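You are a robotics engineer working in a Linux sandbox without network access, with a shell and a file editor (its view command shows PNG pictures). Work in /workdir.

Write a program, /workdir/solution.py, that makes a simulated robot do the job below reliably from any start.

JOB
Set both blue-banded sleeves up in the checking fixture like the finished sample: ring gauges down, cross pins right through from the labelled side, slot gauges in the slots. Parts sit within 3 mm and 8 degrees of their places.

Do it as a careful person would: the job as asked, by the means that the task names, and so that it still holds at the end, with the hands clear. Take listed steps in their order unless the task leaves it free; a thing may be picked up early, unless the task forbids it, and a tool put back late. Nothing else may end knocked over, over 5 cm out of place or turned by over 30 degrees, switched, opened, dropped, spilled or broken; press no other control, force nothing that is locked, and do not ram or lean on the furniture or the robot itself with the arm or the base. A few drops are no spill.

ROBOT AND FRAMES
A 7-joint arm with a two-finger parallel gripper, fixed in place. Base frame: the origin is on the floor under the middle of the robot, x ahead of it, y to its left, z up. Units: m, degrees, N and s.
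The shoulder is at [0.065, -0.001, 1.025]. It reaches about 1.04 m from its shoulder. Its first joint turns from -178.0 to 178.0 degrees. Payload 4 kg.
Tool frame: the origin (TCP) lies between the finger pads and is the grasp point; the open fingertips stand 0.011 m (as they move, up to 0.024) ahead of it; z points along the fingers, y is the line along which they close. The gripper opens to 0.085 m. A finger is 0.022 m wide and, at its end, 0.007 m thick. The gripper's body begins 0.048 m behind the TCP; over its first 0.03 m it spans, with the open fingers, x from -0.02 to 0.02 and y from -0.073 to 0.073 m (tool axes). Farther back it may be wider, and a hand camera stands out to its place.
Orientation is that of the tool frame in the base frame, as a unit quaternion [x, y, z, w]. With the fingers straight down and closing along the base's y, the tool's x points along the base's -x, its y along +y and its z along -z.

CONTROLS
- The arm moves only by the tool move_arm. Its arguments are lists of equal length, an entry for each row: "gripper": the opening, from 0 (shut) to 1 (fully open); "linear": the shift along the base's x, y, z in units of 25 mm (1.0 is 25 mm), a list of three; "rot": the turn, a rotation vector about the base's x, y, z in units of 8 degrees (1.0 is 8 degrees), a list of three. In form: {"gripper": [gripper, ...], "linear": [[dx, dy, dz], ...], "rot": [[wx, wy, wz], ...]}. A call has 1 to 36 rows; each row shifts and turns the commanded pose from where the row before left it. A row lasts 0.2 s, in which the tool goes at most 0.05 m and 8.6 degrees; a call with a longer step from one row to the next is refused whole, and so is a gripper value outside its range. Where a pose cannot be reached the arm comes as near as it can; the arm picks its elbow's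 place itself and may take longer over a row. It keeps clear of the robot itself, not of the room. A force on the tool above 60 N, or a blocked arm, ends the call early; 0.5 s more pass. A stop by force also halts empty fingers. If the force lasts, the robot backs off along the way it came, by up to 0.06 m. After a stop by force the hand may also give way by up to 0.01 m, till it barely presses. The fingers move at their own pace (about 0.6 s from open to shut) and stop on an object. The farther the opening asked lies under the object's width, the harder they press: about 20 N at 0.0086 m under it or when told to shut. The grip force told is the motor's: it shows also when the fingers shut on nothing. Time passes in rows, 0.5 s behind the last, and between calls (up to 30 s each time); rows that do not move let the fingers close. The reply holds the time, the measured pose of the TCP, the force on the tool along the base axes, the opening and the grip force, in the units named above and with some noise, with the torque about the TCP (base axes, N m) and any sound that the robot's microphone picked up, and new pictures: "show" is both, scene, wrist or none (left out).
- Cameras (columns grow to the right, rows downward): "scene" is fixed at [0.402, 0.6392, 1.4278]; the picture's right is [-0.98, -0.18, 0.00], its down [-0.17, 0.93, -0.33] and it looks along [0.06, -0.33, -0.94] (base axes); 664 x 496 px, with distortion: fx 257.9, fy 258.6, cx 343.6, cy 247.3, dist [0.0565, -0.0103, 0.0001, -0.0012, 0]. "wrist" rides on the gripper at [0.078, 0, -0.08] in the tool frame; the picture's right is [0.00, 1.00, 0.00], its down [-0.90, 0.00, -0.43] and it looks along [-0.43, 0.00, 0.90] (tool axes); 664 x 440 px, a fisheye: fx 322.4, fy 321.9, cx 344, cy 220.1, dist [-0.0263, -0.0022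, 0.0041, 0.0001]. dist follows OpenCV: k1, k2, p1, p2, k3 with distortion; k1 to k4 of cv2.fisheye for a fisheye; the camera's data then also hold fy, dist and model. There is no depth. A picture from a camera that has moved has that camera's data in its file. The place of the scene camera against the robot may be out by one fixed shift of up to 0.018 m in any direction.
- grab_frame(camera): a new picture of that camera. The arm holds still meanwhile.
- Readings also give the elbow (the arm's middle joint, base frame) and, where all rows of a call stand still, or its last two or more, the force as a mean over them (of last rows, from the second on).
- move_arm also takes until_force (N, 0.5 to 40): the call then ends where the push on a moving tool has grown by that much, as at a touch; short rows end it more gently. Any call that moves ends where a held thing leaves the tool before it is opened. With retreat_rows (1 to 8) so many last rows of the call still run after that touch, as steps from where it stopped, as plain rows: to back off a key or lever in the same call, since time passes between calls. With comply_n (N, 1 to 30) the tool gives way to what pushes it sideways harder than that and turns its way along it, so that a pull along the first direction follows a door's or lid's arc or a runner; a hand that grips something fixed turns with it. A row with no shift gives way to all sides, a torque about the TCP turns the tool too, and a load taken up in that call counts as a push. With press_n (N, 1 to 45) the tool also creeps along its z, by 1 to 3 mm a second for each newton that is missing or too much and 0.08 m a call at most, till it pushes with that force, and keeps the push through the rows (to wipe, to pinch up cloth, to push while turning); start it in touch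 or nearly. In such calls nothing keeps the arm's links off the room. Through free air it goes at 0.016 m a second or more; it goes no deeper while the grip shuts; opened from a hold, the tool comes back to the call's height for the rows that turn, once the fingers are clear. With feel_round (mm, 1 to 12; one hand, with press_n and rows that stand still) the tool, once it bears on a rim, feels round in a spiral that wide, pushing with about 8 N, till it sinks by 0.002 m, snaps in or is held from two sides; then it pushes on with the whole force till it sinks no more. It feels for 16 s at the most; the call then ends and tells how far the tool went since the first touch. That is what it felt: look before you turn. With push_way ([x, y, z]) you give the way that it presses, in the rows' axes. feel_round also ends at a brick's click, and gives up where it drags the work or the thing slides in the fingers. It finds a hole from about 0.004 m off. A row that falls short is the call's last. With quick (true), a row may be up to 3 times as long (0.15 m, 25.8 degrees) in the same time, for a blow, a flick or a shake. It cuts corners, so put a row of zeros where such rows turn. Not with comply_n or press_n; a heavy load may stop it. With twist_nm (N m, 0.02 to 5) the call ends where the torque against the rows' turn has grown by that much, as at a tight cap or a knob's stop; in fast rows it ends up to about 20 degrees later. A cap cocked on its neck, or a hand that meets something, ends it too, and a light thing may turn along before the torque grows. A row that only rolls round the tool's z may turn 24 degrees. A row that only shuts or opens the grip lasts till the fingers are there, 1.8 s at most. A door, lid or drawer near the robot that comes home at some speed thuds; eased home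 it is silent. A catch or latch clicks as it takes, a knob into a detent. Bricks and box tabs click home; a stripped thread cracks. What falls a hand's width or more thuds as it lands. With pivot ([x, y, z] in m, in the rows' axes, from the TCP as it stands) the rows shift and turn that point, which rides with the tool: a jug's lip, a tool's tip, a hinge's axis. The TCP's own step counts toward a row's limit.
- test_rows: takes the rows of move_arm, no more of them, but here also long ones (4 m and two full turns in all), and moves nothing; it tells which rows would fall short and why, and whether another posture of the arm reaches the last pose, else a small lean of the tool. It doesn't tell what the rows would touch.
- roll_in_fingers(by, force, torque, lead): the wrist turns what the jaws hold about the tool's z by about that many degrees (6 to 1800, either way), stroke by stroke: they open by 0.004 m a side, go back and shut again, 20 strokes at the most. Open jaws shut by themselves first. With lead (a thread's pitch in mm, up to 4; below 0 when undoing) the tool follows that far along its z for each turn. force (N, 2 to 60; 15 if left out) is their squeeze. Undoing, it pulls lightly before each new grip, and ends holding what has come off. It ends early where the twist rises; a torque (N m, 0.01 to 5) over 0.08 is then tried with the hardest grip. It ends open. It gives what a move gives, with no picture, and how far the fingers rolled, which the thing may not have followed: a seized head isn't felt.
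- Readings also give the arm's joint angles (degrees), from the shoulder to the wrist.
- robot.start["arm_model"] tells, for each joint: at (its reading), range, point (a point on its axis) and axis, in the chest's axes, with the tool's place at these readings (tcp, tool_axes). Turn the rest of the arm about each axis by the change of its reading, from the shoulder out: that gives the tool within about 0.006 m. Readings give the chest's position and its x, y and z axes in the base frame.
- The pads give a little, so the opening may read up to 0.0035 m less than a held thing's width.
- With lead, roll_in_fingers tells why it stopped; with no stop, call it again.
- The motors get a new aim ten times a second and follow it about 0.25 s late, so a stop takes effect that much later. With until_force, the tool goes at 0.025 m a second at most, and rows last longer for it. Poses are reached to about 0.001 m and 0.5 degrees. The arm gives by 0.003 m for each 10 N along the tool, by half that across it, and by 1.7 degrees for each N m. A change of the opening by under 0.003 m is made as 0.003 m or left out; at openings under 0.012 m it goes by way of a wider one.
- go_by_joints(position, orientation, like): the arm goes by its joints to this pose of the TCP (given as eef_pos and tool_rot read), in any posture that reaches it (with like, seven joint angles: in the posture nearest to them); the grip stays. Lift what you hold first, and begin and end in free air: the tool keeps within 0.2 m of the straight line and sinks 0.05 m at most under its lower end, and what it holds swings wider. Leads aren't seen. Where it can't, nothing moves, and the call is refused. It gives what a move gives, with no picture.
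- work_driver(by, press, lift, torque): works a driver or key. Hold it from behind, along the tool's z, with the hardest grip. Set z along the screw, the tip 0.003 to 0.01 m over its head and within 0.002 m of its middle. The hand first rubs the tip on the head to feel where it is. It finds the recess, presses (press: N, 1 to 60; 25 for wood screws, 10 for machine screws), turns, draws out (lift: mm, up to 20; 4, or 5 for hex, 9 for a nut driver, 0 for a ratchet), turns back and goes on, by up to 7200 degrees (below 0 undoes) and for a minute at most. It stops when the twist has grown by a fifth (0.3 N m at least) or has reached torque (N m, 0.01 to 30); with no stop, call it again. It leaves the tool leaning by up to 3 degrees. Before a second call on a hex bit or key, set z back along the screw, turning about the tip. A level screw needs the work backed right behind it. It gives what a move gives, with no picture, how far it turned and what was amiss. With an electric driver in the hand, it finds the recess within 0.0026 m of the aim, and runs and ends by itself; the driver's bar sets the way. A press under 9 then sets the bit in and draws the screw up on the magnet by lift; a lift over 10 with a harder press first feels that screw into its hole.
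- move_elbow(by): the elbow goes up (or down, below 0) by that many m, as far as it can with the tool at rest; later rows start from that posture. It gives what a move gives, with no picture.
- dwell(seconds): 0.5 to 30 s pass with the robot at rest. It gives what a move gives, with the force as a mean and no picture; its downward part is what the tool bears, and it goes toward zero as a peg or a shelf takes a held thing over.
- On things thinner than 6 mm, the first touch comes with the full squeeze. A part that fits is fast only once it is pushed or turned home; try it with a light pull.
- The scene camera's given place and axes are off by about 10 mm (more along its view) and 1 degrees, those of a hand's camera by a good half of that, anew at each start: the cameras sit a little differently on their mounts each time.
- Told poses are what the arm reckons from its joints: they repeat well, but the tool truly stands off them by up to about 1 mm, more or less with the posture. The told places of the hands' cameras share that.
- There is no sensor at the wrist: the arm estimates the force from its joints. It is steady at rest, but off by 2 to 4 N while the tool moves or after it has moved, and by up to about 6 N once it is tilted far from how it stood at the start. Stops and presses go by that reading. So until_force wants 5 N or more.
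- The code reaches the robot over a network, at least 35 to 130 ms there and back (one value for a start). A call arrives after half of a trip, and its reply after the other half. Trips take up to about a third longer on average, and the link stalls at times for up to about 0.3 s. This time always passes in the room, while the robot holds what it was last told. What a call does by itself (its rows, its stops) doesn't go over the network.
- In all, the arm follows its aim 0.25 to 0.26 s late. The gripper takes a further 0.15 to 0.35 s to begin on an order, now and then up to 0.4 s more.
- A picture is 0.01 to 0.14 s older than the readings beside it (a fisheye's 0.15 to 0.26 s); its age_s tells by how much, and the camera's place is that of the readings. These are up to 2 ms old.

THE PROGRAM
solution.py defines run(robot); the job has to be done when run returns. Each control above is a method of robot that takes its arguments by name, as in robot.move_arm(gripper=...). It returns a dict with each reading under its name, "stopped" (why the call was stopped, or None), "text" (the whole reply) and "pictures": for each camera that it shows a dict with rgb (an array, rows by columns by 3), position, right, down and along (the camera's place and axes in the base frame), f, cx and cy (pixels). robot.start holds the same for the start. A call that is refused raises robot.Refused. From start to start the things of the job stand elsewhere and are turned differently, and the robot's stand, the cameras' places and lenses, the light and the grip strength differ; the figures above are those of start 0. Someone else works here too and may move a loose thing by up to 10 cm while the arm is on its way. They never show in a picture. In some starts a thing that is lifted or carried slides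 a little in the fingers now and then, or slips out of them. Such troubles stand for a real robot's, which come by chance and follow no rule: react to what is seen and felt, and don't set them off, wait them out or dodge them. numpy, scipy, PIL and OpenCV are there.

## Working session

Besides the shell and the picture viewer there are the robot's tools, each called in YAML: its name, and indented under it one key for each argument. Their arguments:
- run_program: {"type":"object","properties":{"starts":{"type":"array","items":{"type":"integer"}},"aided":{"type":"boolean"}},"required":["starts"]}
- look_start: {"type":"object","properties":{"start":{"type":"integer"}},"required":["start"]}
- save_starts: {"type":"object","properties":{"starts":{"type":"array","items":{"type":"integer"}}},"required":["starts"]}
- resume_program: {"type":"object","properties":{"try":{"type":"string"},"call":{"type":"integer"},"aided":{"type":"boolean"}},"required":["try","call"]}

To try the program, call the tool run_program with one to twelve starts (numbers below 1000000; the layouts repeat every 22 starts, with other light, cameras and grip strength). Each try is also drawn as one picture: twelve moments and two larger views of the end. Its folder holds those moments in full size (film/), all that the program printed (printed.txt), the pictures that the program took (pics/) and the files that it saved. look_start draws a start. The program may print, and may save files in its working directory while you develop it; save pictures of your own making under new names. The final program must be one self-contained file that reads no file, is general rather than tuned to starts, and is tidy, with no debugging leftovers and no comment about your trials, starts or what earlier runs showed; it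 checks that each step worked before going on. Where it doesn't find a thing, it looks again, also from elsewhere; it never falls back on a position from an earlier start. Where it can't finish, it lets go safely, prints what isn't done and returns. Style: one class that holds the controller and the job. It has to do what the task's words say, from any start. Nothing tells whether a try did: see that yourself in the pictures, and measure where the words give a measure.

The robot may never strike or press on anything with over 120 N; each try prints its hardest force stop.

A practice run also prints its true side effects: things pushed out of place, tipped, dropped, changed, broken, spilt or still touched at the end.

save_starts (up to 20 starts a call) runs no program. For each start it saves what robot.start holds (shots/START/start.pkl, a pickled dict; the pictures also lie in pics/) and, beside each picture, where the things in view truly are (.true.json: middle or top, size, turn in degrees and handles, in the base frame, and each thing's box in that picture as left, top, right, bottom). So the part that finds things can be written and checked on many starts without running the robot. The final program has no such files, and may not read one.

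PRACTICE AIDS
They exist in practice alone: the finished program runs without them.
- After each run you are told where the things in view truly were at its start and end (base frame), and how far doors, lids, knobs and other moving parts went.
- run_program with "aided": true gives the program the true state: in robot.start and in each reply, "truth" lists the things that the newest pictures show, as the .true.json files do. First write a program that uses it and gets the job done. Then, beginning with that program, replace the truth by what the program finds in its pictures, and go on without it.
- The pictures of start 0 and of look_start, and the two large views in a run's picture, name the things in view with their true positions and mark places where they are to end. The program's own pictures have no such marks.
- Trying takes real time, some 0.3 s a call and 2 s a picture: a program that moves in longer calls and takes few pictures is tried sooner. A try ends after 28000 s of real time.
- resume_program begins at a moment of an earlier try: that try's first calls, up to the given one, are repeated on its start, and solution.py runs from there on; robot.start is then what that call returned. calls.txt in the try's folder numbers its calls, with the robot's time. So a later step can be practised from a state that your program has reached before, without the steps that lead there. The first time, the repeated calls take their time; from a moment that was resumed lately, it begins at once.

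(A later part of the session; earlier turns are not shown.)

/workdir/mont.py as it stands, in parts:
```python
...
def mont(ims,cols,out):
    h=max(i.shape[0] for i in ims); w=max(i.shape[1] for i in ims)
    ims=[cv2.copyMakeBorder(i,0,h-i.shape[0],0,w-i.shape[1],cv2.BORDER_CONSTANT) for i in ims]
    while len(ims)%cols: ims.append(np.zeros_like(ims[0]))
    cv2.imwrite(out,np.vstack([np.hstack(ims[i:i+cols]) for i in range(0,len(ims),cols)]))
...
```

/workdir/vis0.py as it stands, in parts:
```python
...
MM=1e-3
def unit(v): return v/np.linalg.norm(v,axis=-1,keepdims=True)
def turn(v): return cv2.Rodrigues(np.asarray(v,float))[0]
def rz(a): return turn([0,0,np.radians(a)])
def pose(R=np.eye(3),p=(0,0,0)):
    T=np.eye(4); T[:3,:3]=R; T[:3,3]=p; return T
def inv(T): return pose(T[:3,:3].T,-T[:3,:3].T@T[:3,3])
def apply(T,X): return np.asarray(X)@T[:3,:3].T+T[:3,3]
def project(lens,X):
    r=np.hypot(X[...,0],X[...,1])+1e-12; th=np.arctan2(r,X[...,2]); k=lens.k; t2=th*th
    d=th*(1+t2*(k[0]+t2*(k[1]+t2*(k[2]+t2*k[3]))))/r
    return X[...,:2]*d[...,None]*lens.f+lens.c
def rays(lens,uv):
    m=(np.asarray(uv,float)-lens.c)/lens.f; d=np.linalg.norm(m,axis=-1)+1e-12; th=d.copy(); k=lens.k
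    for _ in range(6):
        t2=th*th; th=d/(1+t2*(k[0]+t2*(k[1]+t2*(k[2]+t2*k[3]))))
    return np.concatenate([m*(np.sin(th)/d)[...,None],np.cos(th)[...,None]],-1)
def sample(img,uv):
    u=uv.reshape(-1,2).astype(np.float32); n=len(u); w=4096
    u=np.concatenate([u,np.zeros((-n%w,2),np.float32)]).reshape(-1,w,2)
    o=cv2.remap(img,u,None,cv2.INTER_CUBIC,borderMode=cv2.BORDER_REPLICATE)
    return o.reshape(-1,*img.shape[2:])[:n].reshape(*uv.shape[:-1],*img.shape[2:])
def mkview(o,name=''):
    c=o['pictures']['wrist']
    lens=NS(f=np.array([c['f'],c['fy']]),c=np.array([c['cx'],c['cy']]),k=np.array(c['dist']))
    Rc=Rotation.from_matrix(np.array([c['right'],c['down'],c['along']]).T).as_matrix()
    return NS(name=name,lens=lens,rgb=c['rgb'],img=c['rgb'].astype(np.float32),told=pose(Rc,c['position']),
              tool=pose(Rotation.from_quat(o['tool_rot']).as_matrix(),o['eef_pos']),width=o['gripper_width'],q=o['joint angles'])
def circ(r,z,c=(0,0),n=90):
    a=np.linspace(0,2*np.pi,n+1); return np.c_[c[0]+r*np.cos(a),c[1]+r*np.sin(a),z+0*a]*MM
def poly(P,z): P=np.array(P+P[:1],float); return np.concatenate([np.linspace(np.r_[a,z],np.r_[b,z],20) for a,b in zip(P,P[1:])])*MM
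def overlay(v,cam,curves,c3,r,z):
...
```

View /workdir/v/a.png

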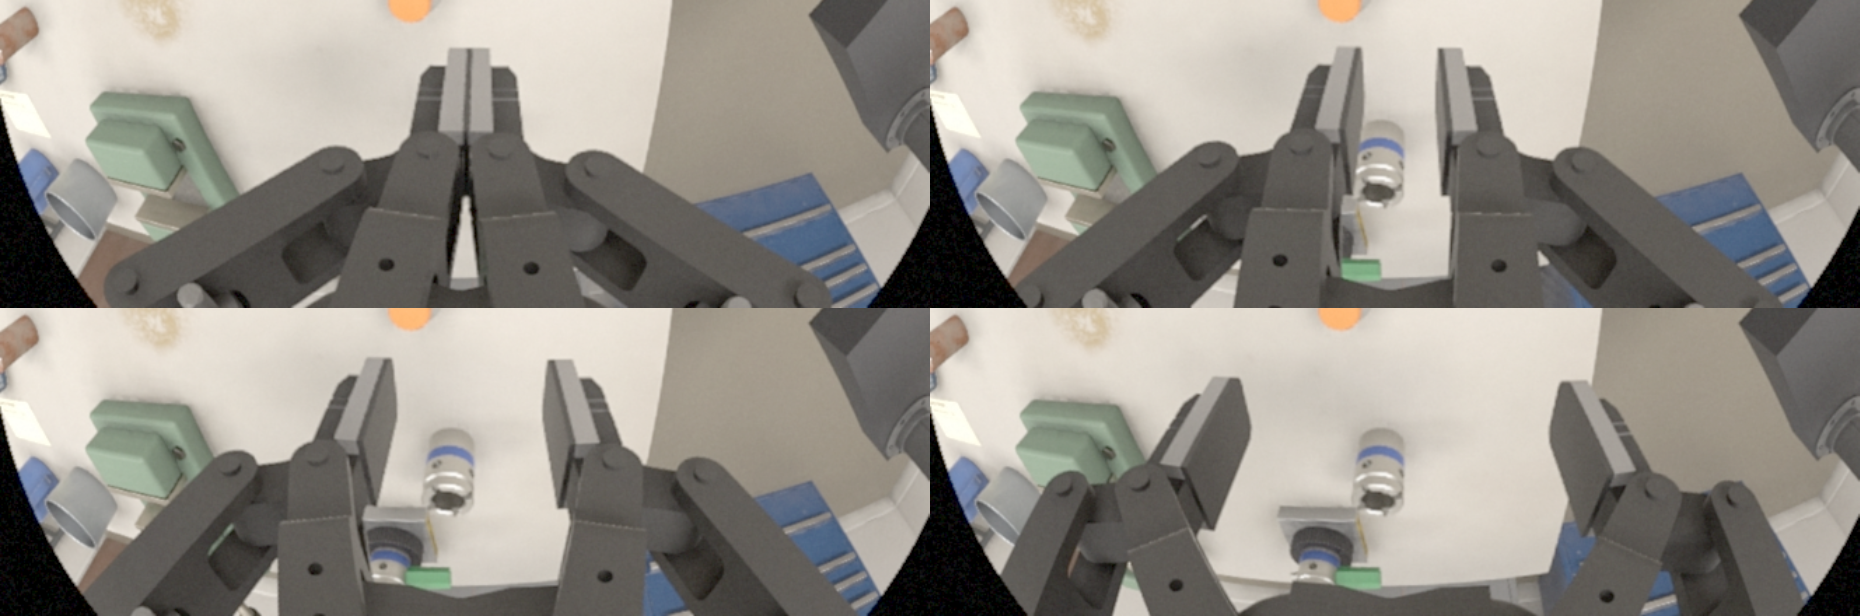

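View /workdir/runs/004_start1/film.png

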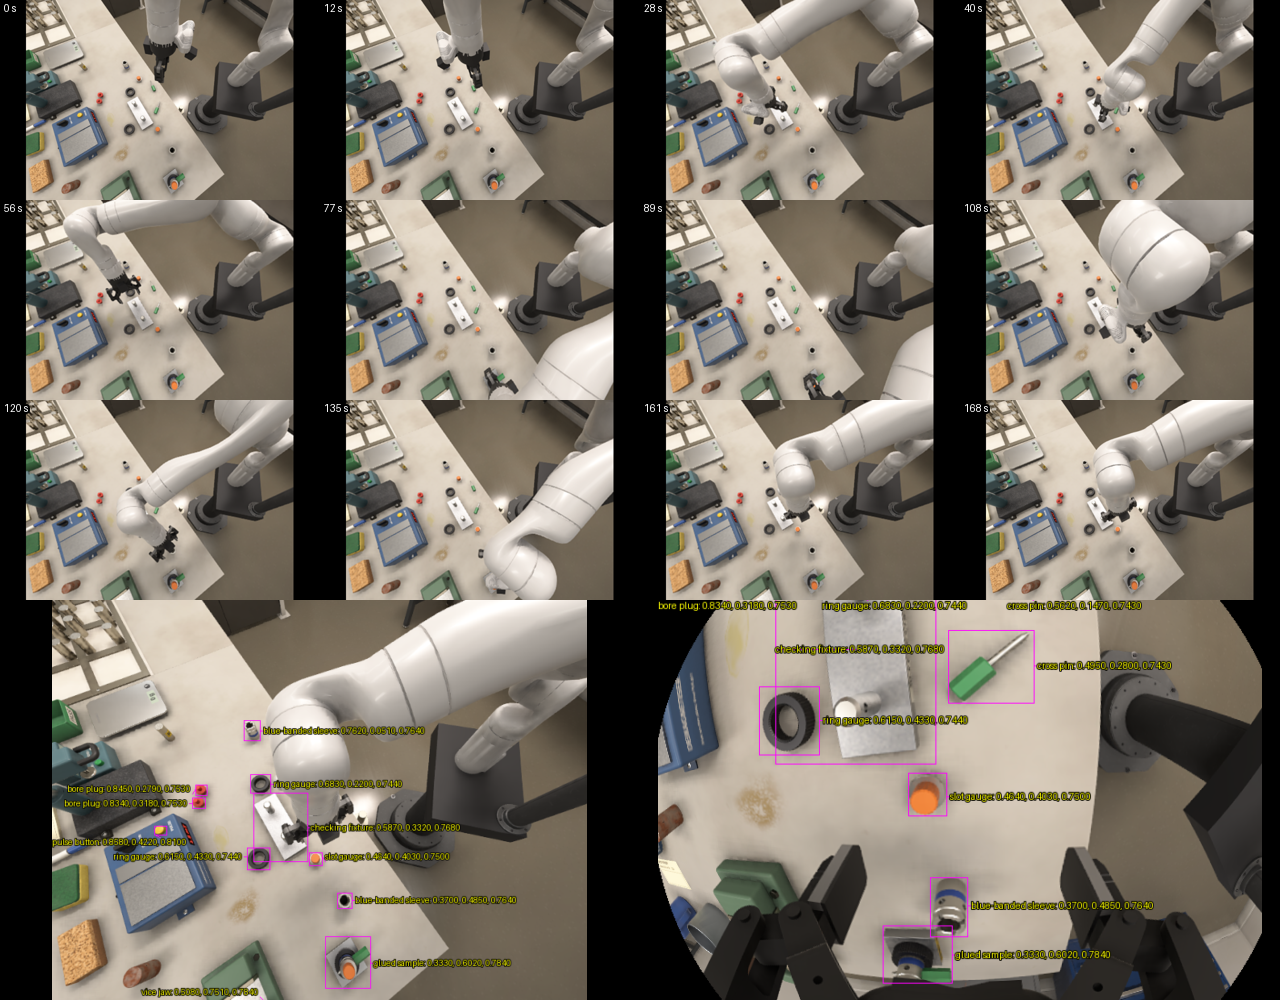

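```bash
cd /workdir; cat >> vis0.py <<'EOF'

# ---------------------------------------------------------------- solids
def drum(r,z0,z1,paint,bore=0.,at=(0,0),inside=None):
    return NS(r=r*MM,z=np.array([z0,z1])*MM,paint=paint,bore=bore*MM,at=np.array(at)*MM,inside=inside or paint,corners=None)
def prism(corners,z0,z1,paint):
    c=np.array(corners,float)*MM; e=np.roll(c,-1,0)-c; n=unit(np.c_[e[:,1],-e[:,0]])
    return NS(corners=c,n=n,d=(n*c).sum(1),z=np.array([z0,z1])*MM,paint=paint,bore=0,inside=paint)
def box(x0,x1,y0,y1,z0,z1,paint): return prism([(x0,y0),(x1,y0),(x1,y1),(x0,y1)],z0,z1,paint)
def through_circle(o,d,r):
    a=(d*d).sum(1)+1e-12; b=d@o/a; q=b*b-(o@o-r*r)/a
    s=np.where(q>0,np.sqrt(np.abs(q)),np.nan); return -b-s,-b+s
def pierce(s,o,d):
    """distance to the solid along each ray, and the face that is met"""
    t=(s.z-o[2])/(d[:,2:]+1e-12); t0,t1=t.min(1),t.max(1)
    if s.corners is None:
        a,b=through_circle(o[:2]-s.at,d[:,:2],s.r); side=1
    else:
        k=d[:,:2]@s.n.T+1e-12; t=(s.d-s.n@o[:2])/k
        e=np.where(k<0,t,-np.inf); a,b,side=e.max(1),np.where(k>0,t,np.inf).min(1),2+e.argmax(1)
    face=np.where(a>t0,side,0); t0,t1=np.maximum(t0,a),np.minimum(t1,b)
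    if s.bore:
        a,b=through_circle(o[:2]-s.at,d[:,:2],s.bore); hollow=(a<t0)&(t0<b)
        t0=np.where(hollow,b,t0); face=np.where(hollow,-1,face)
    return np.where((t0<t1)&(t0>0),t0,np.inf),face
PAINTS=['bench','steel','dark','orange','green','blue','hand']
def cast(bodies,eye,dirs):
    depth=np.full(len(dirs),np.inf); paint=np.zeros(len(dirs),int); tag=np.full(len(dirs),-9); k=0
    for T,solids in bodies:
        o,d=apply(inv(T),eye),dirs@T[:3,:3]
        for s in solids:
            t,face=pierce(s,o,d); near=t<depth-1e-6; k+=1
            depth[near]=t[near]; tag[near]=(face if s.corners is None else face+20*k)[near]
            paint[near]=np.where(face[near]<0,PAINTS.index(s.inside),PAINTS.index(s.paint))
    return depth,paint,tag
def outlines(solids,eye,gap):
    """points and tangents on all lines of the solids that may show as edges"""
    P,D,K=[],[],[]
    def line(a,b,k):
        n=int(np.linalg.norm(b-a)/gap)+1; P.append(a+(b-a)*((np.arange(n)+.5)/n)[:,None]); D.append(np.tile(unit(b-a),(n,1))); K.extend([k]*n)
    for i,s in enumerate(solids):
        if s.corners is None:
            for j,r in enumerate([s.r,s.bore][:1+(s.bore>0)]):
                a=np.linspace(0,2*np.pi,int(2*np.pi*r/gap)+4,endpoint=False); c,sn=np.cos(a),np.sin(a)
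                for l,z in enumerate(s.z):
                    P.append(np.c_[s.at[0]+r*c,s.at[1]+r*sn,z+0*a]); D.append(np.c_[-sn,c,0*a]); K.extend([i*100+j*2+l]*len(a))
            e=eye[:2]-s.at; far=np.linalg.norm(e)
            if far>s.r:
                for a in np.arctan2(e[1],e[0])+np.arccos(s.r/far)*np.array([1,-1]):
                    c=s.at+s.r*np.array([np.cos(a),np.sin(a)]); line(np.r_[c,s.z[0]],np.r_[c,s.z[1]],i*100+4)
        else:
            for j,(a,b) in enumerate(zip(s.corners,np.roll(s.corners,-1,0))):
                for l,z in enumerate(s.z): line(np.r_[a,z],np.r_[b,z],i*100+j*3+l)
                line(np.r_[a,s.z[0]],np.r_[a,s.z[1]],i*100+j*3+2)
    return np.concatenate(P),np.concatenate(D),np.array(K)
HEX=[(10*np.cos(a),10*np.sin(a)) for a in np.radians(np.arange(0,360,60))]
SHAPES=dict(
 fixture=[box(-95,95,-35,35,0,12,'steel')]+[drum(10,12,64.5,'steel',at=(x,0)) for x in (-45,45)]+[drum(8.5,64.5,66,'steel',at=(x,0)) for x in (-45,45)],
 sleeve=[drum(17,0,21,'steel',10.5,inside='dark'),drum(17,21,30,'blue',10.5,inside='dark'),drum(17,30,57,'steel',10.5,inside='dark')],
 ring=[drum(28,0,18,'dark',17.7)],
 gauge=[drum(17,4,8,'steel'),drum(12,8,30,'orange'),drum(11,30,31,'orange')],
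 pin=[prism(HEX,-17,17,'green'),drum(3,17,53,'steel'),drum(1.5,53,61,'steel')])
def reach_of(width): # how far the fingertips stand ahead of the TCP, mm
    return 11+13*(1-(width/0.085)**2)
def fingers(width):
    w,tip=width/MM/2,reach_of(width); out=[]
    for s in (1,-1):
        b=lambda x,y0,y1,z0,z1: box(-x,x,*sorted((s*y0,s*y1)),z0,z1,'hand')
        out+=[b(11,w,w+7.5,tip-37.5,tip),b(9,w+7.5,w+16,tip-40,tip-10),b(21,w-1-0.35*w,w+50,tip-90,tip-41)]
    return out+[box(-38,38,-45,45,-120,-56,'hand')]
CUES=dict(orange=[.7,0,-.7],green=[-.6,1.0,-.4],blue=[-.6,-.3,.9],dark=[-.33,-.33,-.33])
def edge_points(v,cam,T,solids,others,gap):
    eye=cam[:3,3]
    P,D,K=outlines(solids,apply(inv(T),eye),gap); X=apply(T,P); D=D@T[:3,:3].T
    look=X-eye; far=np.linalg.norm(look,axis=1); N=np.cross(D,look/far[:,None]); ok=np.linalg.norm(N,axis=1)>0.25; N=unit(N)
    bodies=[(T,solids)]; n=len(P)
    d,p,t=cast(bodies,eye,unit(np.r_[look-0.12*MM*N,look+0.12*MM*N]))
    da,db,pa,pb=d[:n],d[n:],p[:n],p[n:]
    with np.errstate(invalid='ignore'):
        ok&=(np.minimum(abs(da-far),abs(db-far))<2.5*MM)&(np.minimum(da,db)>far-2.5*MM)&((pa!=pb)|(abs(da-db)>4*MM)|((t[:n]!=t[n:])&(t[:n]>10)))
    P,K,look,far,N,pa,pb=(a[ok] for a in (P,K,look,far,N,pa,pb))
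    ok=np.ones(len(P),bool)
    for s in (-1,1):
        d,p,_=cast(others,eye,unit(look+s*1.5*MM*N)); ok&=d>far-1*MM
        
    return tuple(a[ok] for a in (P,K,look,N,pa,pb))
def measure(v,cam,T,solids,others,reach,gap=1.5*MM):
    P,K,look,N,pa,pb=edge_points(v,cam,T,solids,others,gap)
    Rc=cam[:3,:3]; u=project(v.lens,look@Rc); n=unit(project(v.lens,(look+1e-5*N)@Rc)-u)
    h,w=v.img.shape[:2]
    ok=(u[:,0]>6)&(u[:,0]<w-7)&(u[:,1]>6)&(u[:,1]<h-7)&(np.linalg.norm(u-v.lens.c,axis=1)<325)
    P,K,u,n,pa,pb=(a[ok] for a in (P,K,u,n,pa,pb))
    if len(P)==0: return None
    tang=np.c_[-n[:,1],n[:,0]]; s=np.arange(-reach-1,reach+1.01,0.5)
    prof=sum(sample(v.img,(u+k*tang)[:,None]+s[None,:,None]*n[:,None]) for k in (-1,0,1))/3
    g=(prof[:,2:]-prof[:,:-2]); s=s[1:-1]
    cue=np.array([CUES.get(p,[0,0,0]) for p in PAINTS],float); W=cue[pb]-cue[pa]
    signed=W.any(1)
    G=np.where(signed[:,None],np.einsum('nsc,nc->ns',g,W),abs(g.mean(2)))
    peak=(G[:,1:-1]>=G[:,:-2])&(G[:,1:-1]>G[:,2:])
    j=(np.where(peak,G[:,1:-1],0)*np.exp(-0.5*(s[1:-1]/(0.6*reach))**2)).argmax(1)+1; i=np.arange(len(j))
    a,b,c=G[i,j-1],G[i,j],G[i,j+1]; off=s[j]+0.25*(a-c)/np.minimum(a-2*b+c,-1e-6)
    ok=peak[i,j-1]&(b>2.0)
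    e=u+np.clip(off,-reach,reach)[:,None]*n
    m=unit(np.cross(rays(v.lens,e+0.5*tang),rays(v.lens,e-0.5*tang)))*v.lens.f[0]
    m*=np.sign((m*rays(v.lens,e+n)).sum(1))[:,None]
    wt=np.minimum(1,b/12)*np.where(signed,1,0.6)
    return NS(P=P[ok],m=m[ok],w=wt[ok],K=K[ok],u=u[ok],e=e[ok],tried=len(ok),all=u)
EOF
cat > t2.py <<'EOF'
from vis0 import *; import pickle,time; from mont import *
from scipy.optimize import least_squares
def setup(run,skip=4):
    L=pickle.load(open(f'runs/{run}/log.pkl','rb')); V=[mkview(o,n) for n,o in L][skip:]
    return V
def lie(yaw): return rz(yaw)@np.array([[1,0,0],[0,0,1],[0,-1,0.]])
M0=pose(np.array([[0,-.9028,-.43],[1,0,0],[0,-.43,.9028]]),[0.078,0,-0.08]); M0[:3,:3]=Rotation.from_matrix(M0[:3,:3]).as_matrix()
if __name__=='__main__':
    V=setup('004_start1'); Z=0.735
    parts=[NS(kind='fixture',T=pose(rz(-45),[.587,.332,Z])),NS(kind='ring',T=pose(p=[.615,.433,Z])),NS(kind='ring',T=pose(p=[.683,.22,Z])),
      NS(kind='sleeve',T=pose(rz(156),[.37,.485,Z])),NS(kind='gauge',T=pose(rz(-146),[.464,.403,Z])),NS(kind='gauge',T=pose(p=[.656,.121,Z])),
      NS(kind='pin',T=pose(lie(173),[.495,.28,Z+.00866])@pose(p=[0,0,-.022])),NS(kind='pin',T=pose(lie(-145),[.562,.147,Z+.00866])@pose(p=[0,0,-.022]))]
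    pickle.dump(parts,open('parts1.pkl','wb'))
    ims=[]
    for v in [V[3],V[7]]:
        cam=v.told; im=cv2.resize(v.rgb[:,:,::-1],None,fx=1.5,fy=1.5)
        for p in parts:
            t=time.time(); e=measure(v,cam,p.T,SHAPES[p.kind],[(q.T,SHAPES[q.kind]) for q in parts if q is not p]+[(v.tool,fingers(v.width))],10)
            if e is None: continue
            for u in e.all: cv2.circle(im,tuple(((u+.5)*1.5-.5).round().astype(int)),1,(255,0,255),-1)
        print(time.time()-t)
        ims.append(im)
    mont(ims,2,'v/a.png')
EOF
python3 t2.py
```

```text
0.011634111404418945
0.010403633117675781
```

View /workdir/v/a.png

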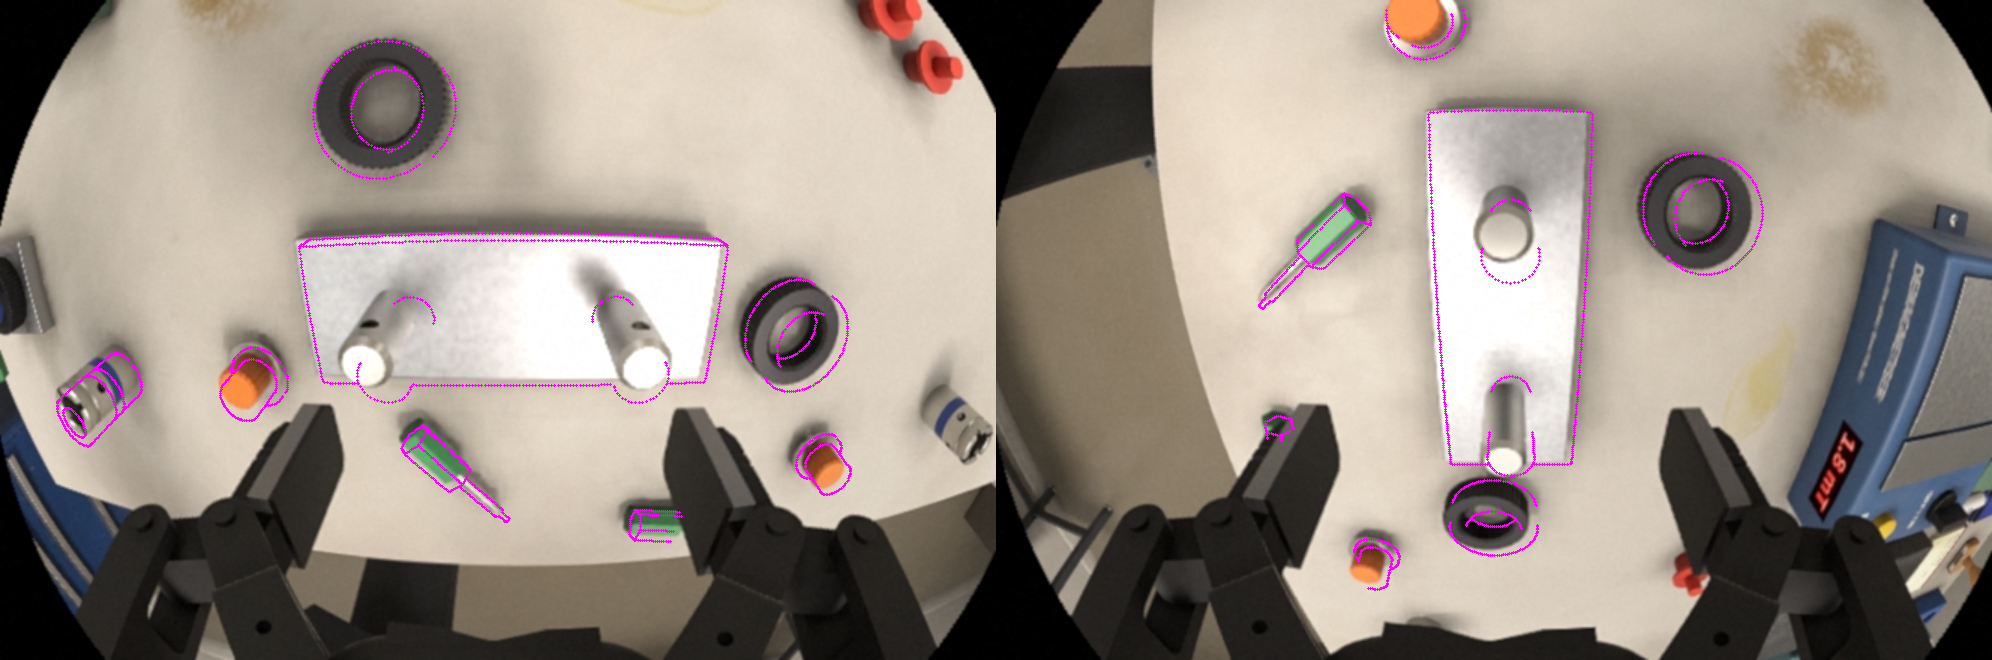

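```bash
cd /workdir; python3 - <<'EOF'
s=open('vis0.py').read()
s=s.replace("ok&=(np.minimum(abs(da-far),abs(db-far))<2.5*MM)&(np.minimum(da,db)>far-2.5*MM)&(","ok&=(np.maximum(da,db)>far-1*MM)&(")
s=s.replace("ok=np.linalg.norm(N,axis=1)>0.25","ok=np.linalg.norm(N,axis=1)>0.15")
s=s.replace("(-45,45)","(-50,50)")
open('vis0.py','w').write(s)
EOF
cat > t3.py <<'EOF'
from t2 import *
def nudge(T,d): return pose(turn(d[3:])@T[:3,:3],T[:3,3]+d[:3])
def adjust(V,parts,st,reaches,src='told',vs=(0.3*MM,0.001),shape=False,verbose=True):
    nP,nV=len(parts),len(V); N=7+6*nP+6*nV
    for v in V:
        if not hasattr(v,'dv'): v.dv=np.zeros(6)
    for reach in reaches:
        E=[]
        base=lambda v:(v.told@inv(st.M0) if src=='told' else v.tool)
        for iv,v in enumerate(V):
            cam=nudge(base(v),v.dv)@st.M
            for ip,p in enumerate(parts):
                if np.linalg.norm(p.T[:3,3]-cam[:3,3])>0.33: continue
                e=measure(v,cam,p.T,SHAPES[p.kind],[(q.T,SHAPES[q.kind]) for q in parts if q is not p and np.linalg.norm(q.T[:3,3]-p.T[:3,3])<0.2]+[(cam@inv(st.M),fingers(v.width))],reach)
                if e is not None and len(e.P)>5: E.append((iv,ip,e))
        for it in range(3):
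            H=np.zeros((N,N)); g=np.zeros(N); allr=[]
            for iv,ip,e in E:
                v,p=V[iv],parts[ip]; tool=nudge(base(v),v.dv); cam=tool@st.M
                X=apply(p.T,e.P); L=X-cam[:3,3]; n=e.m@cam[:3,:3].T/np.linalg.norm(L,axis=1)[:,None]
                r=(n*L).sum(1); e.r=r; e.n=n@p.T[:3,:3]; allr.append(r)
                Jc=-np.c_[n,np.cross(L,n)]
                J=np.c_[Jc[:,:3]@tool[:3,:3],Jc[:,3:]@tool[:3,:3],n[:,2],n,np.cross(X-p.T[:3,3],n),-n,-np.cross(X-tool[:3,3],n)]
                w=e.w/(1+(r/(0.2*reach))**2)**2/1.0**2; e.ww=w
                idx=np.r_[:7,7+6*ip:13+6*ip,7+6*nP+6*iv:13+6*nP+6*iv]
                H[np.ix_(idx,idx)]+=J.T@(J*w[:,None]); g[idx]+=J.T@(w*r)
            sig=np.r_[[0.01]*3,[0.03]*3,0.02,np.concatenate([[.02,.02,1e-7,1e-7,1e-7,1 if p.kind in('fixture','pin','sample') else 1e-7] for p in parts]),np.tile([vs[0]]*3+[vs[1]]*3,nV)]
            cur=np.r_[np.zeros(7+6*nP),np.concatenate([v.dv for v in V])]
            d=-np.linalg.solve(H+np.diag(sig**-2.),g+cur/sig**2)
            st.M=nudge(st.M,d[:6]); st.Z+=d[6]
            for ip,p in enumerate(parts): p.T=nudge(p.T,d[7+6*ip:13+6*ip]+[0,0,d[6],0,0,0])
            for iv,v in enumerate(V): v.dv=v.dv+d[7+6*nP+6*iv:13+6*nP+6*iv]
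        r=np.concatenate(allr)
        if verbose: print(reach,'n',len(r),'mad',np.median(abs(r)).round(3),'M',(st.M[:3,3]*1000).round(2),Rotation.from_matrix(st.M[:3,:3]@M0[:3,:3].T).as_rotvec(degrees=True).round(2),'Z',round(st.Z*1000,2))
    return E
def report(E,parts):
    for kind in SHAPES:
        es=[e for iv,ip,e in E if parts[ip].kind==kind]
        if not es: continue
        K,P,n,r,w=(np.concatenate([getattr(e,a) for e in es]) for a in('K','P','n','r','ww'))
        for k in np.unique(K):
            m=K==k; s=SHAPES[kind][k//100]
            if m.sum()<40: continue
            if s.corners is None: rad=unit(P[m,:2]-s.at); cols=[(n[m,:2]*rad).sum(1),n[m,2]]
            else: cols=[n[m,:2]@s.n[k%100//3],n[m,2]]
            A=np.array(cols).T; x=-np.linalg.solve(A.T@(A*w[m,None])+1e6*np.eye(2),A.T@(w[m]*r[m]))
            print(kind,k,s.paint,'n',m.sum(),'r,z',np.round(np.linalg.norm(P[m,:2]-(s.at if s.corners is None else 0),axis=1).mean()*1000,1),np.round(P[m,2].mean()*1000,1),'dr,dz',(x*1000).round(2),'mad',np.median(abs(r[m])).round(2))
if __name__=='__main__':
    V=setup('004_start1')[:-4]; parts=pickle.load(open('parts1.pkl','rb'))
    V=[v for v in V if not v.name.startswith('samp')]
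    import copy
    for src in ['told','tool']:
        st=NS(M0=inv(V[0].tool)@V[0].told,Z=0.735); st.M0=pose(np.array([[ .0015,-.9028,-.43],[1,.0015,.0004],[.0002,-.43,.9028]]),[.0769,0,-.0799]); st.M=st.M0.copy()
        W=copy.deepcopy(V); P=copy.deepcopy(parts)
        E=adjust(W,P,st,[12,8,5,3,2,2],src)
        print(np.array([v.dv for v in W]).std(0)*1000)
        for p in P: print(p.kind,(p.T[:3,3]*1000).round(2),np.degrees(np.arctan2(p.T[1,0],p.T[0,0])).round(2))
        if src=='told':
            report(E,P); pickle.dump((W,P,st),open('cal1.pkl','wb'))
            for v in W: print(v.name,(v.dv*1000).round(2))
EOF
time python3 t3.py
```

```text
12 n 35028 mad 2.167 M [ 7.705e+01  6.000e-02 -8.382e+01] [-0.44 -0.21 -0.55] Z 735.35
8 n 34568 mad 0.962 M [ 76.6    1.06 -84.29] [-0.32 -0.21 -0.61] Z 735.25
5 n 34250 mad 0.785 M [ 76.37   1.5  -84.13] [-0.25 -0.19 -0.63] Z 735.12
3 n 33653 mad 0.686 M [ 76.12   1.69 -84.09] [-0.21 -0.15 -0.67] Z 735.15
2 n 32256 mad 0.581 M [ 75.78   1.86 -84.15] [-0.19 -0.07 -0.67] Z 735.15
2 n 32378 mad 0.562 M [ 75.48   1.97 -84.17] [-0.17  0.01 -0.67] Z 735.11
[0.30284013 0.31551847 0.25301461 0.47060859 0.49832992 0.73376106]
fixture [588.42 332.05 735.11] -44.94
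ring [616.42 433.46 735.11] -0.0
ring [684.77 218.64 735.11] -0.0
sleeve [371.22 485.27 735.11] 156.0
gauge [464.26 403.24 735.11] -146.0
gauge [654.75 117.94 735.11] 0.0
pin [499.09 300.03 743.77] 172.12
pin [551.03 163.63 743.77] -145.04
fixture 0 steel n 920 r,z 61.5 0.0 dr,dz [-0.    0.05] mad 0.65
fixture 1 steel n 2589 r,z 60.6 12.0 dr,dz [-0.    0.04] mad 0.38
fixture 2 steel n 122 r,z 101.2 6.3 dr,dz [ 0.04 -0.08] mad 0.6
fixture 3 steel n 47 r,z 97.1 0.0 dr,dz [ 0.26 -0.08] mad 0.69
fixture 4 steel n 683 r,z 97.2 12.0 dr,dz [0.  0.5] mad 0.71
fixture 5 steel n 59 r,z 101.2 6.5 dr,dz [ 0.05 -0.03] mad 0.26
fixture 6 steel n 491 r,z 62.6 0.0 dr,dz [ 0.16 -0.12] mad 0.72
fixture 7 steel n 2371 r,z 61.3 12.0 dr,dz [-0.05  0.27] mad 0.39
fixture 8 steel n 48 r,z 101.2 6.6 dr,dz [-0.04 -0.  ] mad 0.39
fixture 9 steel n 330 r,z 97.2 0.0 dr,dz [ 0.02 -0.04] mad 0.81
fixture 10 steel n 1009 r,z 97.1 12.0 dr,dz [0.02 0.28] mad 0.57
fixture 11 steel n 99 r,z 101.2 6.4 dr,dz [-0.06 -0.04] mad 0.5
fixture 100 steel n 529 r,z 10.0 12.0 dr,dz [0.01 0.03] mad 0.7
fixture 101 steel n 465 r,z 10.0 64.5 dr,dz [ 0.04 -0.15] mad 0.86
fixture 104 steel n 1669 r,z 10.0 37.8 dr,dz [0.04 0.04] mad 0.79
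fixture 200 steel n 405 r,z 10.0 12.0 dr,dz [0.08 0.14] mad 0.59
fixture 201 steel n 390 r,z 10.0 64.5 dr,dz [ 0.07 -0.34] mad 0.59
fixture 204 steel n 1254 r,z 10.0 38.1 dr,dz [ 0.1  -0.07] mad 0.6
fixture 301 steel n 90 r,z 8.5 66.0 dr,dz [-0.13 -0.05] mad 0.92
fixture 401 steel n 50 r,z 8.5 66.0 dr,dz [-0.07 -0.14] mad 0.85
sleeve 0 steel n 500 r,z 17.0 0.0 dr,dz [-0.    0.02] mad 0.45
sleeve 1 steel n 449 r,z 17.0 21.0 dr,dz [ 0.01 -0.31] mad 0.84
sleeve 4 steel n 387 r,z 17.0 10.5 dr,dz [-0.01 -0.16] mad 0.42
sleeve 100 blue n 449 r,z 17.0 21.0 dr,dz [ 0.01 -0.31] mad 0.84
sleeve 101 blue n 483 r,z 17.0 30.0 dr,dz [-0.02 -0.14] mad 0.57
sleeve 104 blue n 134 r,z 17.0 25.4 dr,dz [ 0.05 -0.08] mad 0.54
sleeve 200 steel n 483 r,z 17.0 30.0 dr,dz [-0.02 -0.14] mad 0.57
sleeve 201 steel n 528 r,z 17.0 57.0 dr,dz [-0.05  0.09] mad 0.55
sleeve 203 steel n 510 r,z 10.5 57.0 dr,dz [ 0.03 -0.01] mad 0.5
sleeve 204 steel n 449 r,z 17.0 43.0 dr,dz [ 0.   -0.37] mad 0.35
ring 0 dark n 1613 r,z 28.0 0.0 dr,dz [-0.13 -0.13] mad 0.26
ring 1 dark n 1663 r,z 28.0 18.0 dr,dz [-0.1  -0.91] mad 1.5
ring 2 dark n 776 r,z 17.7 0.0 dr,dz [-0.14  0.15] mad 0.27
ring 3 dark n 834 r,z 17.7 18.0 dr,dz [-0.04 -0.56] mad 0.99
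ring 4 dark n 716 r,z 28.0 8.9 dr,dz [-0.   0.2] mad 0.16
gauge 0 steel n 809 r,z 17.0 4.0 dr,dz [-0.03  0.07] mad 0.97
gauge 1 steel n 550 r,z 17.0 8.0 dr,dz [-0.02  0.14] mad 0.55
gauge 4 steel n 128 r,z 17.0 6.0 dr,dz [-0.04  0.02] mad 0.51
gauge 100 orange n 484 r,z 12.0 8.0 dr,dz [-0.06 -0.02] mad 1.08
gauge 101 orange n 475 r,z 12.0 30.0 dr,dz [-0.1  -0.08] mad 1.17
gauge 104 orange n 595 r,z 12.0 19.0 dr,dz [-0.05 -0.27] mad 0.54
gauge 201 orange n 129 r,z 11.0 31.0 dr,dz [-0.2   0.17] mad 1.09
pin 0 green n 160 r,z 9.1 -17.0 dr,dz [0.02 0.01] mad 0.34
pin 1 green n 45 r,z 9.1 17.0 dr,dz [-0.01  0.01] mad 0.86
pin 2 green n 420 r,z 10.0 -0.4 dr,dz [-0.08  0.08] mad 0.72
pin 3 green n 160 r,z 9.1 -17.0 dr,dz [0.1  0.04] mad 0.47
pin 5 green n 47 r,z 10.0 -0.9 dr,dz [-0.09 -0.05] mad 1.05
pin 6 green n 171 r,z 9.1 -17.0 dr,dz [-0.1  -0.02] mad 0.38
pin 7 green n 53 r,z 9.2 17.0 dr,dz [-0.13  0.19] mad 0.72
pin 8 green n 165 r,z 10.0 -0.8 dr,dz [-0.03 -0.11] mad 0.38
pin 9 green n 186 r,z 9.1 -17.0 dr,dz [-0.08 -0.09] mad 0.83
pin 10 green n 171 r,z 9.1 17.0 dr,dz [-0.03  0.04] mad 0.82
pin 11 green n 570 r,z 10.0 -0.5 dr,dz [-0.09  0.18] mad 0.39
pin 12 green n 164 r,z 9.1 -17.0 dr,dz [-0.26 -0.04] mad 0.97
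pin 13 green n 167 r,z 9.1 17.0 dr,dz [-0.17  0.1 ] mad 0.95
pin 14 green n 632 r,z 10.0 -0.3 dr,dz [-0.15  0.1 ] mad 0.36
pin 15 green n 160 r,z 9.1 -17.0 dr,dz [-0.16 -0.04] mad 0.69
pin 16 green n 140 r,z 9.1 17.0 dr,dz [-0.15  0.01] mad 1.04
pin 17 green n 595 r,z 10.0 -0.5 dr,dz [-0.05  0.22] mad 0.5
pin 100 steel n 44 r,z 3.0 17.0 dr,dz [0.12 0.17] mad 1.58
pin 101 steel n 138 r,z 3.0 53.0 dr,dz [0.02 0.04] mad 0.64
pin 104 steel n 989 r,z 3.0 36.2 dr,dz [-0.01  0.02] mad 0.6
pin 201 steel n 118 r,z 1.5 61.0 dr,dz [-0.01 -0.13] mad 0.91
pin 204 steel n 182 r,z 1.5 57.8 dr,dz [ 0.01 -0.09] mad 0.5
both [0. 0. 0. 0. 0. 0.]
fix_45_25_0.3 [ 0.16 -0.19 -0.07 -0.44 -0.43  0.1 ]
fix_45_0_0.3 [ 0.57  0.03 -0.23  0.3  -1.32  0.22]
fix_45_0_0.2 [ 0.29  0.34  0.18  0.09 -0.35 -1.18]
fix_45_25_0.2 [ 0.18 -0.08 -0.07 -0.19  0.03 -0.3 ]
fix_45_50_0.22 [ 0.13 -0.21 -0.16 -0.36  0.   -0.4 ]
fix_90_0_0.22 [ 0.2   0.51 -0.04  0.8  -0.19 -0.36]
fix_135_0_0.22 [ 0.24  0.17  0.12  0.15 -0.3   0.  ]
fix_135_25_0.22 [ 0.1   0.16  0.01  0.46 -0.   -0.49]
fix_180_0_0.22 [-0.05 -0.15 -0.29 -0.28  0.2   0.43]
fix_180_-20_0.2 [-0.27  0.1  -0.29 -0.11  0.4   0.91]
fix_135_-20_0.2 [-0.02  0.34 -0.01  0.29  0.08  0.4 ]
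fix_-45_0_0.22 [ 0.07 -0.47  0.28 -0.76 -0.06 -0.55]
fix_-45_25_0.22 [-0.16 -0.37  0.12 -0.85  0.24  0.26]
fix_-45_-20_0.22 [-0.07  0.18  0.06 -0.13  0.11 -0.55]
fix_-100_0_0.22 [-0.19 -0.48 -0.15 -0.85  0.23  0.21]
fix_-125_-25_0.2 [ 0.02 -0.56 -0.21 -1.03 -0.28 -0.36]
sl_45_25_0.17 [-0.42  0.05 -0.16 -0.1   1.32  0.44]
sl_45_0_0.17 [-0.27 -0.34 -0.19 -0.01  1.23  0.63]
sl_45_-20_0.17 [-0.23  0.04 -0.04  0.58  0.76  0.11]
sl_-25_-25_0.16 [-0.64  0.48  0.64  0.37  0.49 -0.03]
sl_-25_0_0.15 [-0.18  0.17  0.08  0.12  0.1   0.03]
sl_66_-25_0.16 [-0.09 -0.86  0.42 -0.52  0.23 -0.17]
sl_156_-25_0.16 [ 0.76  0.29  0.46  0.28 -0.47  0.11]
sg_45_25_0.17 [-0.66  0.23 -0.12  0.06  0.5  -2.51]
sg_45_0_0.16 [-0.15  0.24  0.2   0.86  0.72  1.83]
sg_34_-25_0.16 [-0.24  0.21  0.27  0.09  0.31  0.62]
sg_-10_-25_0.16 [0.1  0.26 0.02 0.64 0.51 0.84]
sg_-56_-25_0.16 [ 0.3   0.17  0.16  0.37  0.48 -0.14]
sg_-56_-45_0.17 [ 0.32 -0.06 -0.61  0.01  0.1  -0.58]
sg_-100_-45_0.17 [ 0.22 -0.19 -0.35  0.32  0.46 -0.96]
12 n 35243 mad 1.881 M [ 76.66   0.34 -83.95] [-0.46 -0.13 -0.53] Z 735.51
8 n 34700 mad 0.863 M [ 76.06   1.72 -84.19] [-0.23 -0.12 -0.53] Z 735.44
5 n 34490 mad 0.709 M [ 75.85   2.1  -84.03] [-0.16 -0.11 -0.54] Z 735.34
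3 n 33891 mad 0.622 M [ 75.61   2.22 -84.02] [-0.14 -0.06 -0.56] Z 735.34
2 n 32629 mad 0.547 M [ 75.42   2.24 -84.03] [-0.14 -0.01 -0.57] Z 735.34
2 n 32653 mad 0.544 M [ 75.21   2.29 -84.07] [-0.14  0.04 -0.57] Z 735.31
[0.27794489 0.30698072 0.22122895 0.45429144 0.45507209 0.62753944]
fixture [587.14 332.14 735.31] -44.99
ring [615.15 433.5  735.31] -0.0
ring [683.31 218.77 735.31] -0.0
sleeve [369.97 485.46 735.31] 156.0
gauge [463.21 403.39 735.31] -146.0
gauge [651.98 117.32 735.31] 0.0
pin [497.79 300.24 743.97] 172.44
pin [549.56 163.63 743.97] -144.75
real	0m25.789s
user	0m22.815s
sys	0m3.143s
```

```bash
cd /workdir; python3 - <<'EOF'
s=open('vis0.py').read()
s=s.replace("def outlines(solids,eye,gap):","def outlines(solids,eye,gap,counts=None):")
s=s.replace("n=int(np.linalg.norm(b-a)/gap)+1; P","n=int(np.linalg.norm(b-a)/gap)+1 if counts is None else counts[len(P)]; P")
s=s.replace("int(2*np.pi*r/gap)+4,endpoint","int(2*np.pi*r/gap)+4 if counts is None else counts[len(P)],endpoint")
s=s.replace("    return np.concatenate(P),np.concatenate(D),np.array(K)","    outlines.counts=[len(p) for p in P]\n    return np.concatenate(P),np.concatenate(D),np.array(K)")
s=s.replace("X=apply(T,P); D=D@","K=K+np.arange(len(K))*10000; X=apply(T,P); D=D@")
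s=s.replace("K=K[ok],u=","K=K[ok]%10000,I=K[ok]//10000,eye=apply(inv(T),cam[:3,3]),u=")
open('vis0.py','w').write(s)
EOF
cat > t4.py <<'EOF'
from t2 import *
import vis0,copy,sys
def nudge(T,d): return pose(turn(d[3:])@T[:3,:3],T[:3,3]+d[:3])
DIM=dict(pl=95,pw=35,ph=12,ps=50,pr=10,pt=62.5,pr2=8.5,pt2=64,sr=17,b0=21,b1=30,st=56.5,sb=10.5,sb2=11.5,rr=28,rh=16,rb=17.7,fr=17,f0=4,f1=8,kr=12,k1=29,kr2=11,k2=30,hr=10,hl=17,nr=3,n1=53,nr2=1.5,n2=61)
def shapes(d):
    d=NS(**d); H=[(d.hr*np.cos(a),d.hr*np.sin(a)) for a in np.radians(np.arange(0,360,60))]
    return dict(fixture=[box(-d.pl,d.pl,-d.pw,d.pw,0,d.ph,'steel')]+[drum(d.pr,d.ph,d.pt,'steel',at=(x,0)) for x in (-d.ps,d.ps)]+[drum(d.pr2,d.pt,d.pt2,'steel',at=(x,0)) for x in (-d.ps,d.ps)],
 sleeve=[drum(d.sr,0,d.b0,'steel',d.sb,inside='dark'),drum(d.sr,d.b0,d.b1,'blue',d.sb,inside='dark'),drum(d.sr,d.b1,d.st,'steel',d.sb,inside='dark')],
 ring=[drum(d.rr,0,d.rh,'dark',d.rb)],
 gauge=[drum(d.fr,d.f0,d.f1,'steel'),drum(d.kr,d.f1,d.k1,'orange'),drum(d.kr2,d.k1,d.k2,'orange')],
 pin=[prism(H,-d.hl,d.hl,'green'),drum(d.nr,d.hl,d.n1,'steel'),drum(d.nr2,d.n1,d.n2,'steel')])
def adjust(V,parts,st,reaches,src='tool',vs=(0.3*MM,0.001)):
    keys=list(DIM); nP,nV=len(parts),len(V); N0=7+6*nP+6*nV; N=N0+len(keys)
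    for v in V:
        if not hasattr(v,'dv'): v.dv=np.zeros(6)
    for reach in reaches:
        E=[]; S=shapes(DIM); dS=[shapes({**DIM,k:DIM[k]+0.01}) for k in keys]
        base=lambda v:(v.told@inv(st.M0) if src=='told' else v.tool)
        for iv,v in enumerate(V):
            cam=nudge(base(v),v.dv)@st.M
            for ip,p in enumerate(parts):
                if np.linalg.norm(p.T[:3,3]-cam[:3,3])>0.30: continue
                e=measure(v,cam,p.T,S[p.kind],[(q.T,S[q.kind]) for q in parts if q is not p and np.linalg.norm(q.T[:3,3]-p.T[:3,3])<0.2]+[(cam@inv(st.M),fingers(v.width))],reach)
                if e is not None and len(e.P)>5:
                    P0=outlines(S[p.kind],e.eye,1.5*MM)[0]; c=outlines.counts
                    e.dP=np.zeros((len(e.P),3,len(keys)))
                    for j,s in enumerate(dS):
                        if repr(s[p.kind])!=repr(S[p.kind]) if iv==-1 else (p.kind,j) in USE:
                            P1=outlines(s[p.kind],e.eye,1.5*MM,c)[0]
                            if len(P1)==len(P0): e.dP[:,:,j]=(P1-P0)[e.I]/0.01
                    E.append((iv,ip,e))
        for it in range(6):
            H=np.zeros((N,N)); g=np.zeros(N); allr=[]
            for iv,ip,e in E:
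                v,p=V[iv],parts[ip]; tool=nudge(base(v),v.dv); cam=tool@st.M
                X=apply(p.T,e.P); L=X-cam[:3,3]; n=e.m@cam[:3,:3].T/np.linalg.norm(L,axis=1)[:,None]
                r=(n*L).sum(1); e.r=r; e.n=n@p.T[:3,:3]; allr.append(r)
                Jc=-np.c_[n,np.cross(L,n)]
                J=np.c_[Jc[:,:3]@tool[:3,:3],Jc[:,3:]@tool[:3,:3],n[:,2],n,np.cross(X-p.T[:3,3],n),-n,-np.cross(X-tool[:3,3],n),np.einsum('nc,nck->nk',e.n,e.dP)]
                w=0.3*e.w/(1+(r/(0.3*reach))**2); e.ww=w
                idx=np.r_[:7,7+6*ip:13+6*ip,7+6*nP+6*iv:13+6*nP+6*iv,N0:N]
                H[np.ix_(idx,idx)]+=J.T@(J*w[:,None]); g[idx]+=J.T@(w*r)
            sig=np.r_[[0.01]*3,[0.03]*3,0.02,np.concatenate([[.02,.02,1e-7,1e-7,1e-7,1 if p.kind in('fixture','pin','sample') else 1e-7] for p in parts]),np.tile([vs[0]]*3+[vs[1]]*3,nV),[0.5]*len(keys)]
            cur=np.r_[np.zeros(7+6*nP),np.concatenate([v.dv for v in V]),np.zeros(len(keys))]
            d=-np.linalg.solve(H+np.diag(sig**-2.),g+cur/sig**2)
            st.M=nudge(st.M,d[:6]); st.Z+=d[6]
            for ip,p in enumerate(parts): p.T=nudge(p.T,d[7+6*ip:13+6*ip]+[0,0,d[6],0,0,0])
            for iv,v in enumerate(V): v.dv=v.dv+d[7+6*nP+6*iv:13+6*nP+6*iv]
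            for j,k in enumerate(keys): DIM[k]+=d[N0+j]
            for iv,ip,e in E: e.P=e.P+e.dP@d[N0:]
        r=np.concatenate(allr)
        print(reach,'n',len(r),'mad',np.median(abs(r)).round(3),'M',(st.M[:3,3]*1000).round(2),Rotation.from_matrix(st.M[:3,:3]@M0[:3,:3].T).as_rotvec(degrees=True).round(2),'Z',round(st.Z*1000,2))
    return E
S0=shapes(DIM); USE={(kind,j) for j,k in enumerate(DIM) for kind in S0 if repr(shapes({**DIM,k:DIM[k]+0.5})[kind])!=repr(S0[kind])}
if __name__=='__main__':
    np.set_printoptions(suppress=True)
    W,P,st=pickle.load(open('cal1.pkl','rb'))
    P[5].T[:2,3]=.656,.121
    for src in ['tool']:
        E=adjust(W,P,st,[8,6,5,4,3,3,2,2],src)
        print(np.array([v.dv for v in W]).std(0)*1000)
        for p in P: print(p.kind,(p.T[:3,3]*1000).round(2),np.degrees(np.arctan2(p.T[1,0],p.T[0,0])).round(2))
        print({k:round(float(x),2) for k,x in DIM.items()})
    pickle.dump((W,P,st,DIM),open('cal2.pkl','wb'))
    E=adjust(W,P,st,[3,2,2],'told'); print(np.array([v.dv for v in W]).std(0)*1000)
EOF
time python3 t4.py
```

```text
8 n 30481 mad 0.392 M [ 74.24   2.82 -83.92] [-0.03  0.23 -0.54] Z 735.56
6 n 30230 mad 0.342 M [ 74.29   2.89 -84.  ] [-0.01  0.23 -0.53] Z 735.4
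5 n 30050 mad 0.327 M [ 74.31   2.9  -84.04] [-0.01  0.23 -0.53] Z 735.34
4 n 30152 mad 0.316 M [ 74.31   2.91 -84.08] [-0.01  0.23 -0.53] Z 735.33
3 n 30245 mad 0.303 M [ 74.32   2.9  -84.11] [-0.01  0.23 -0.54] Z 735.33
3 n 31085 mad 0.304 M [ 74.32   2.9  -84.13] [-0.01  0.24 -0.54] Z 735.33
2 n 30838 mad 0.286 M [ 74.33   2.89 -84.15] [-0.01  0.23 -0.54] Z 735.33
2 n 30773 mad 0.286 M [ 74.32   2.89 -84.15] [-0.01  0.23 -0.54] Z 735.32
[0.10567528 0.17183334 0.09353819 0.34633872 0.33706927 0.37910556]
fixture [586.71 332.29 735.32] -45.01
ring [614.8  433.2  735.32] 0.0
ring [682.71 219.29 735.32] -0.0
sleeve [369.74 485.15 735.32] 156.0
gauge [463.54 402.79 735.32] -146.0
gauge [652.3  123.91 735.32] 0.0
pin [497.92 300.21 743.98] 172.33
pin [549.36 163.93 743.98] -145.06
{'pl': 94.53, 'pw': 34.55, 'ph': 15.14, 'ps': 50.07, 'pr': 10.49, 'pt': 63.17, 'pr2': 8.17, 'pt2': 65.57, 'sr': 17.09, 'b0': 19.72, 'b1': 29.39, 'st': 56.65, 'sb': 10.69, 'sb2': 11.5, 'rr': 27.55, 'rh': 16.54, 'rb': 17.62, 'fr': 16.7, 'f0': 10.89, 'f1': 10.88, 'kr': 11.64, 'k1': 29.11, 'kr2': 10.69, 'k2': 30.4, 'hr': 9.56, 'hl': 17.23, 'nr': 1.35, 'n1': 55.22, 'nr2': 1.02, 'n2': 59.88}
3 n 30777 mad 0.322 M [ 74.43   2.8  -84.19] [-0.03  0.23 -0.6 ] Z 734.95
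2 n 30752 mad 0.286 M [ 74.38   2.8  -84.19] [-0.02  0.25 -0.61] Z 734.91
2 n 30669 mad 0.287 M [ 74.34   2.82 -84.19] [-0.02  0.26 -0.61] Z 734.87
[0.12294581 0.14213595 0.12816176 0.3499871  0.25681921 0.34123772]
real	0m31.522s
user	0m35.246s
sys	0m2.236s
```

```bash
cd /workdir; cat > t5.py <<'EOF'
from t4 import *
W,P,st,D=pickle.load(open('cal2.pkl','rb')); V={v.name:v for v in W}
def ov(name,p,curves,c,r=60,z=4.2):
    v=V[name]; cam=nudge(v.tool,v.dv)@st.M
    return overlay(v,cam,[apply(p.T,x) for x in curves],apply(p.T,np.array(c)*MM),r,z)
def ln(a,b,n=8): return np.linspace(a,b,n)*MM
g=[circ(17,0,n=24),circ(17,4,n=24),circ(17,8,n=24),circ(12,31,n=24)]+[ln([x,y,0],[x,y,4],3) for x,y in [(17,2),(17,-2),(-17,2),(-17,-2),(2,17),(-2,17),(2,-17),(-2,-17)]]
g=g[1:]
a=np.linspace(0,2*np.pi,13)
hole=lambda R,r,z,ang:apply(pose(rz(ang)),np.c_[np.sqrt(R*R-(r*np.cos(a))**2),r*np.cos(a),z+r*np.sin(a)]*MM)
s=[circ(17,0,n=24),circ(17,58,n=36),circ(11,58,n=24)]+[hole(17,3.5,35,k) for k in (0,90,180,270)]
f=[circ(10.5,16,(50,0),24),circ(8.5,66,(50,0),18),circ(10.5,64,(50,0),24)]+[hole(10.5,3.5,51,k)+[.05,0,0] for k in (90,270)]+[poly([(-95,-35),(95,-35),(95,35),(-95,35)],z) for z in (0,16)]
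pin=[ln([0,0,17],[0,0,61],12)]+[poly(HEX,z)[::5] for z in (-17,17)]
ims=[ov('sg_-56_-45_0.17',P[4],g,[0,0,14],45,5.6),ov('sg_34_-25_0.16',P[4],g,[0,0,14],45,5.6),ov('sl_66_-25_0.16',P[3],s,[0,0,30]),
 ov('fix_45_50_0.22',P[0],f,[50,0,30]),ov('fix_-125_-25_0.2',P[0],f,[50,0,35]),ov('sg_45_25_0.17',P[6],pin,[0,0,20],70,3.6)]
mont(ims,3,'v/a.png')
EOF
python3 t5.py
```

```text
(no output)
```

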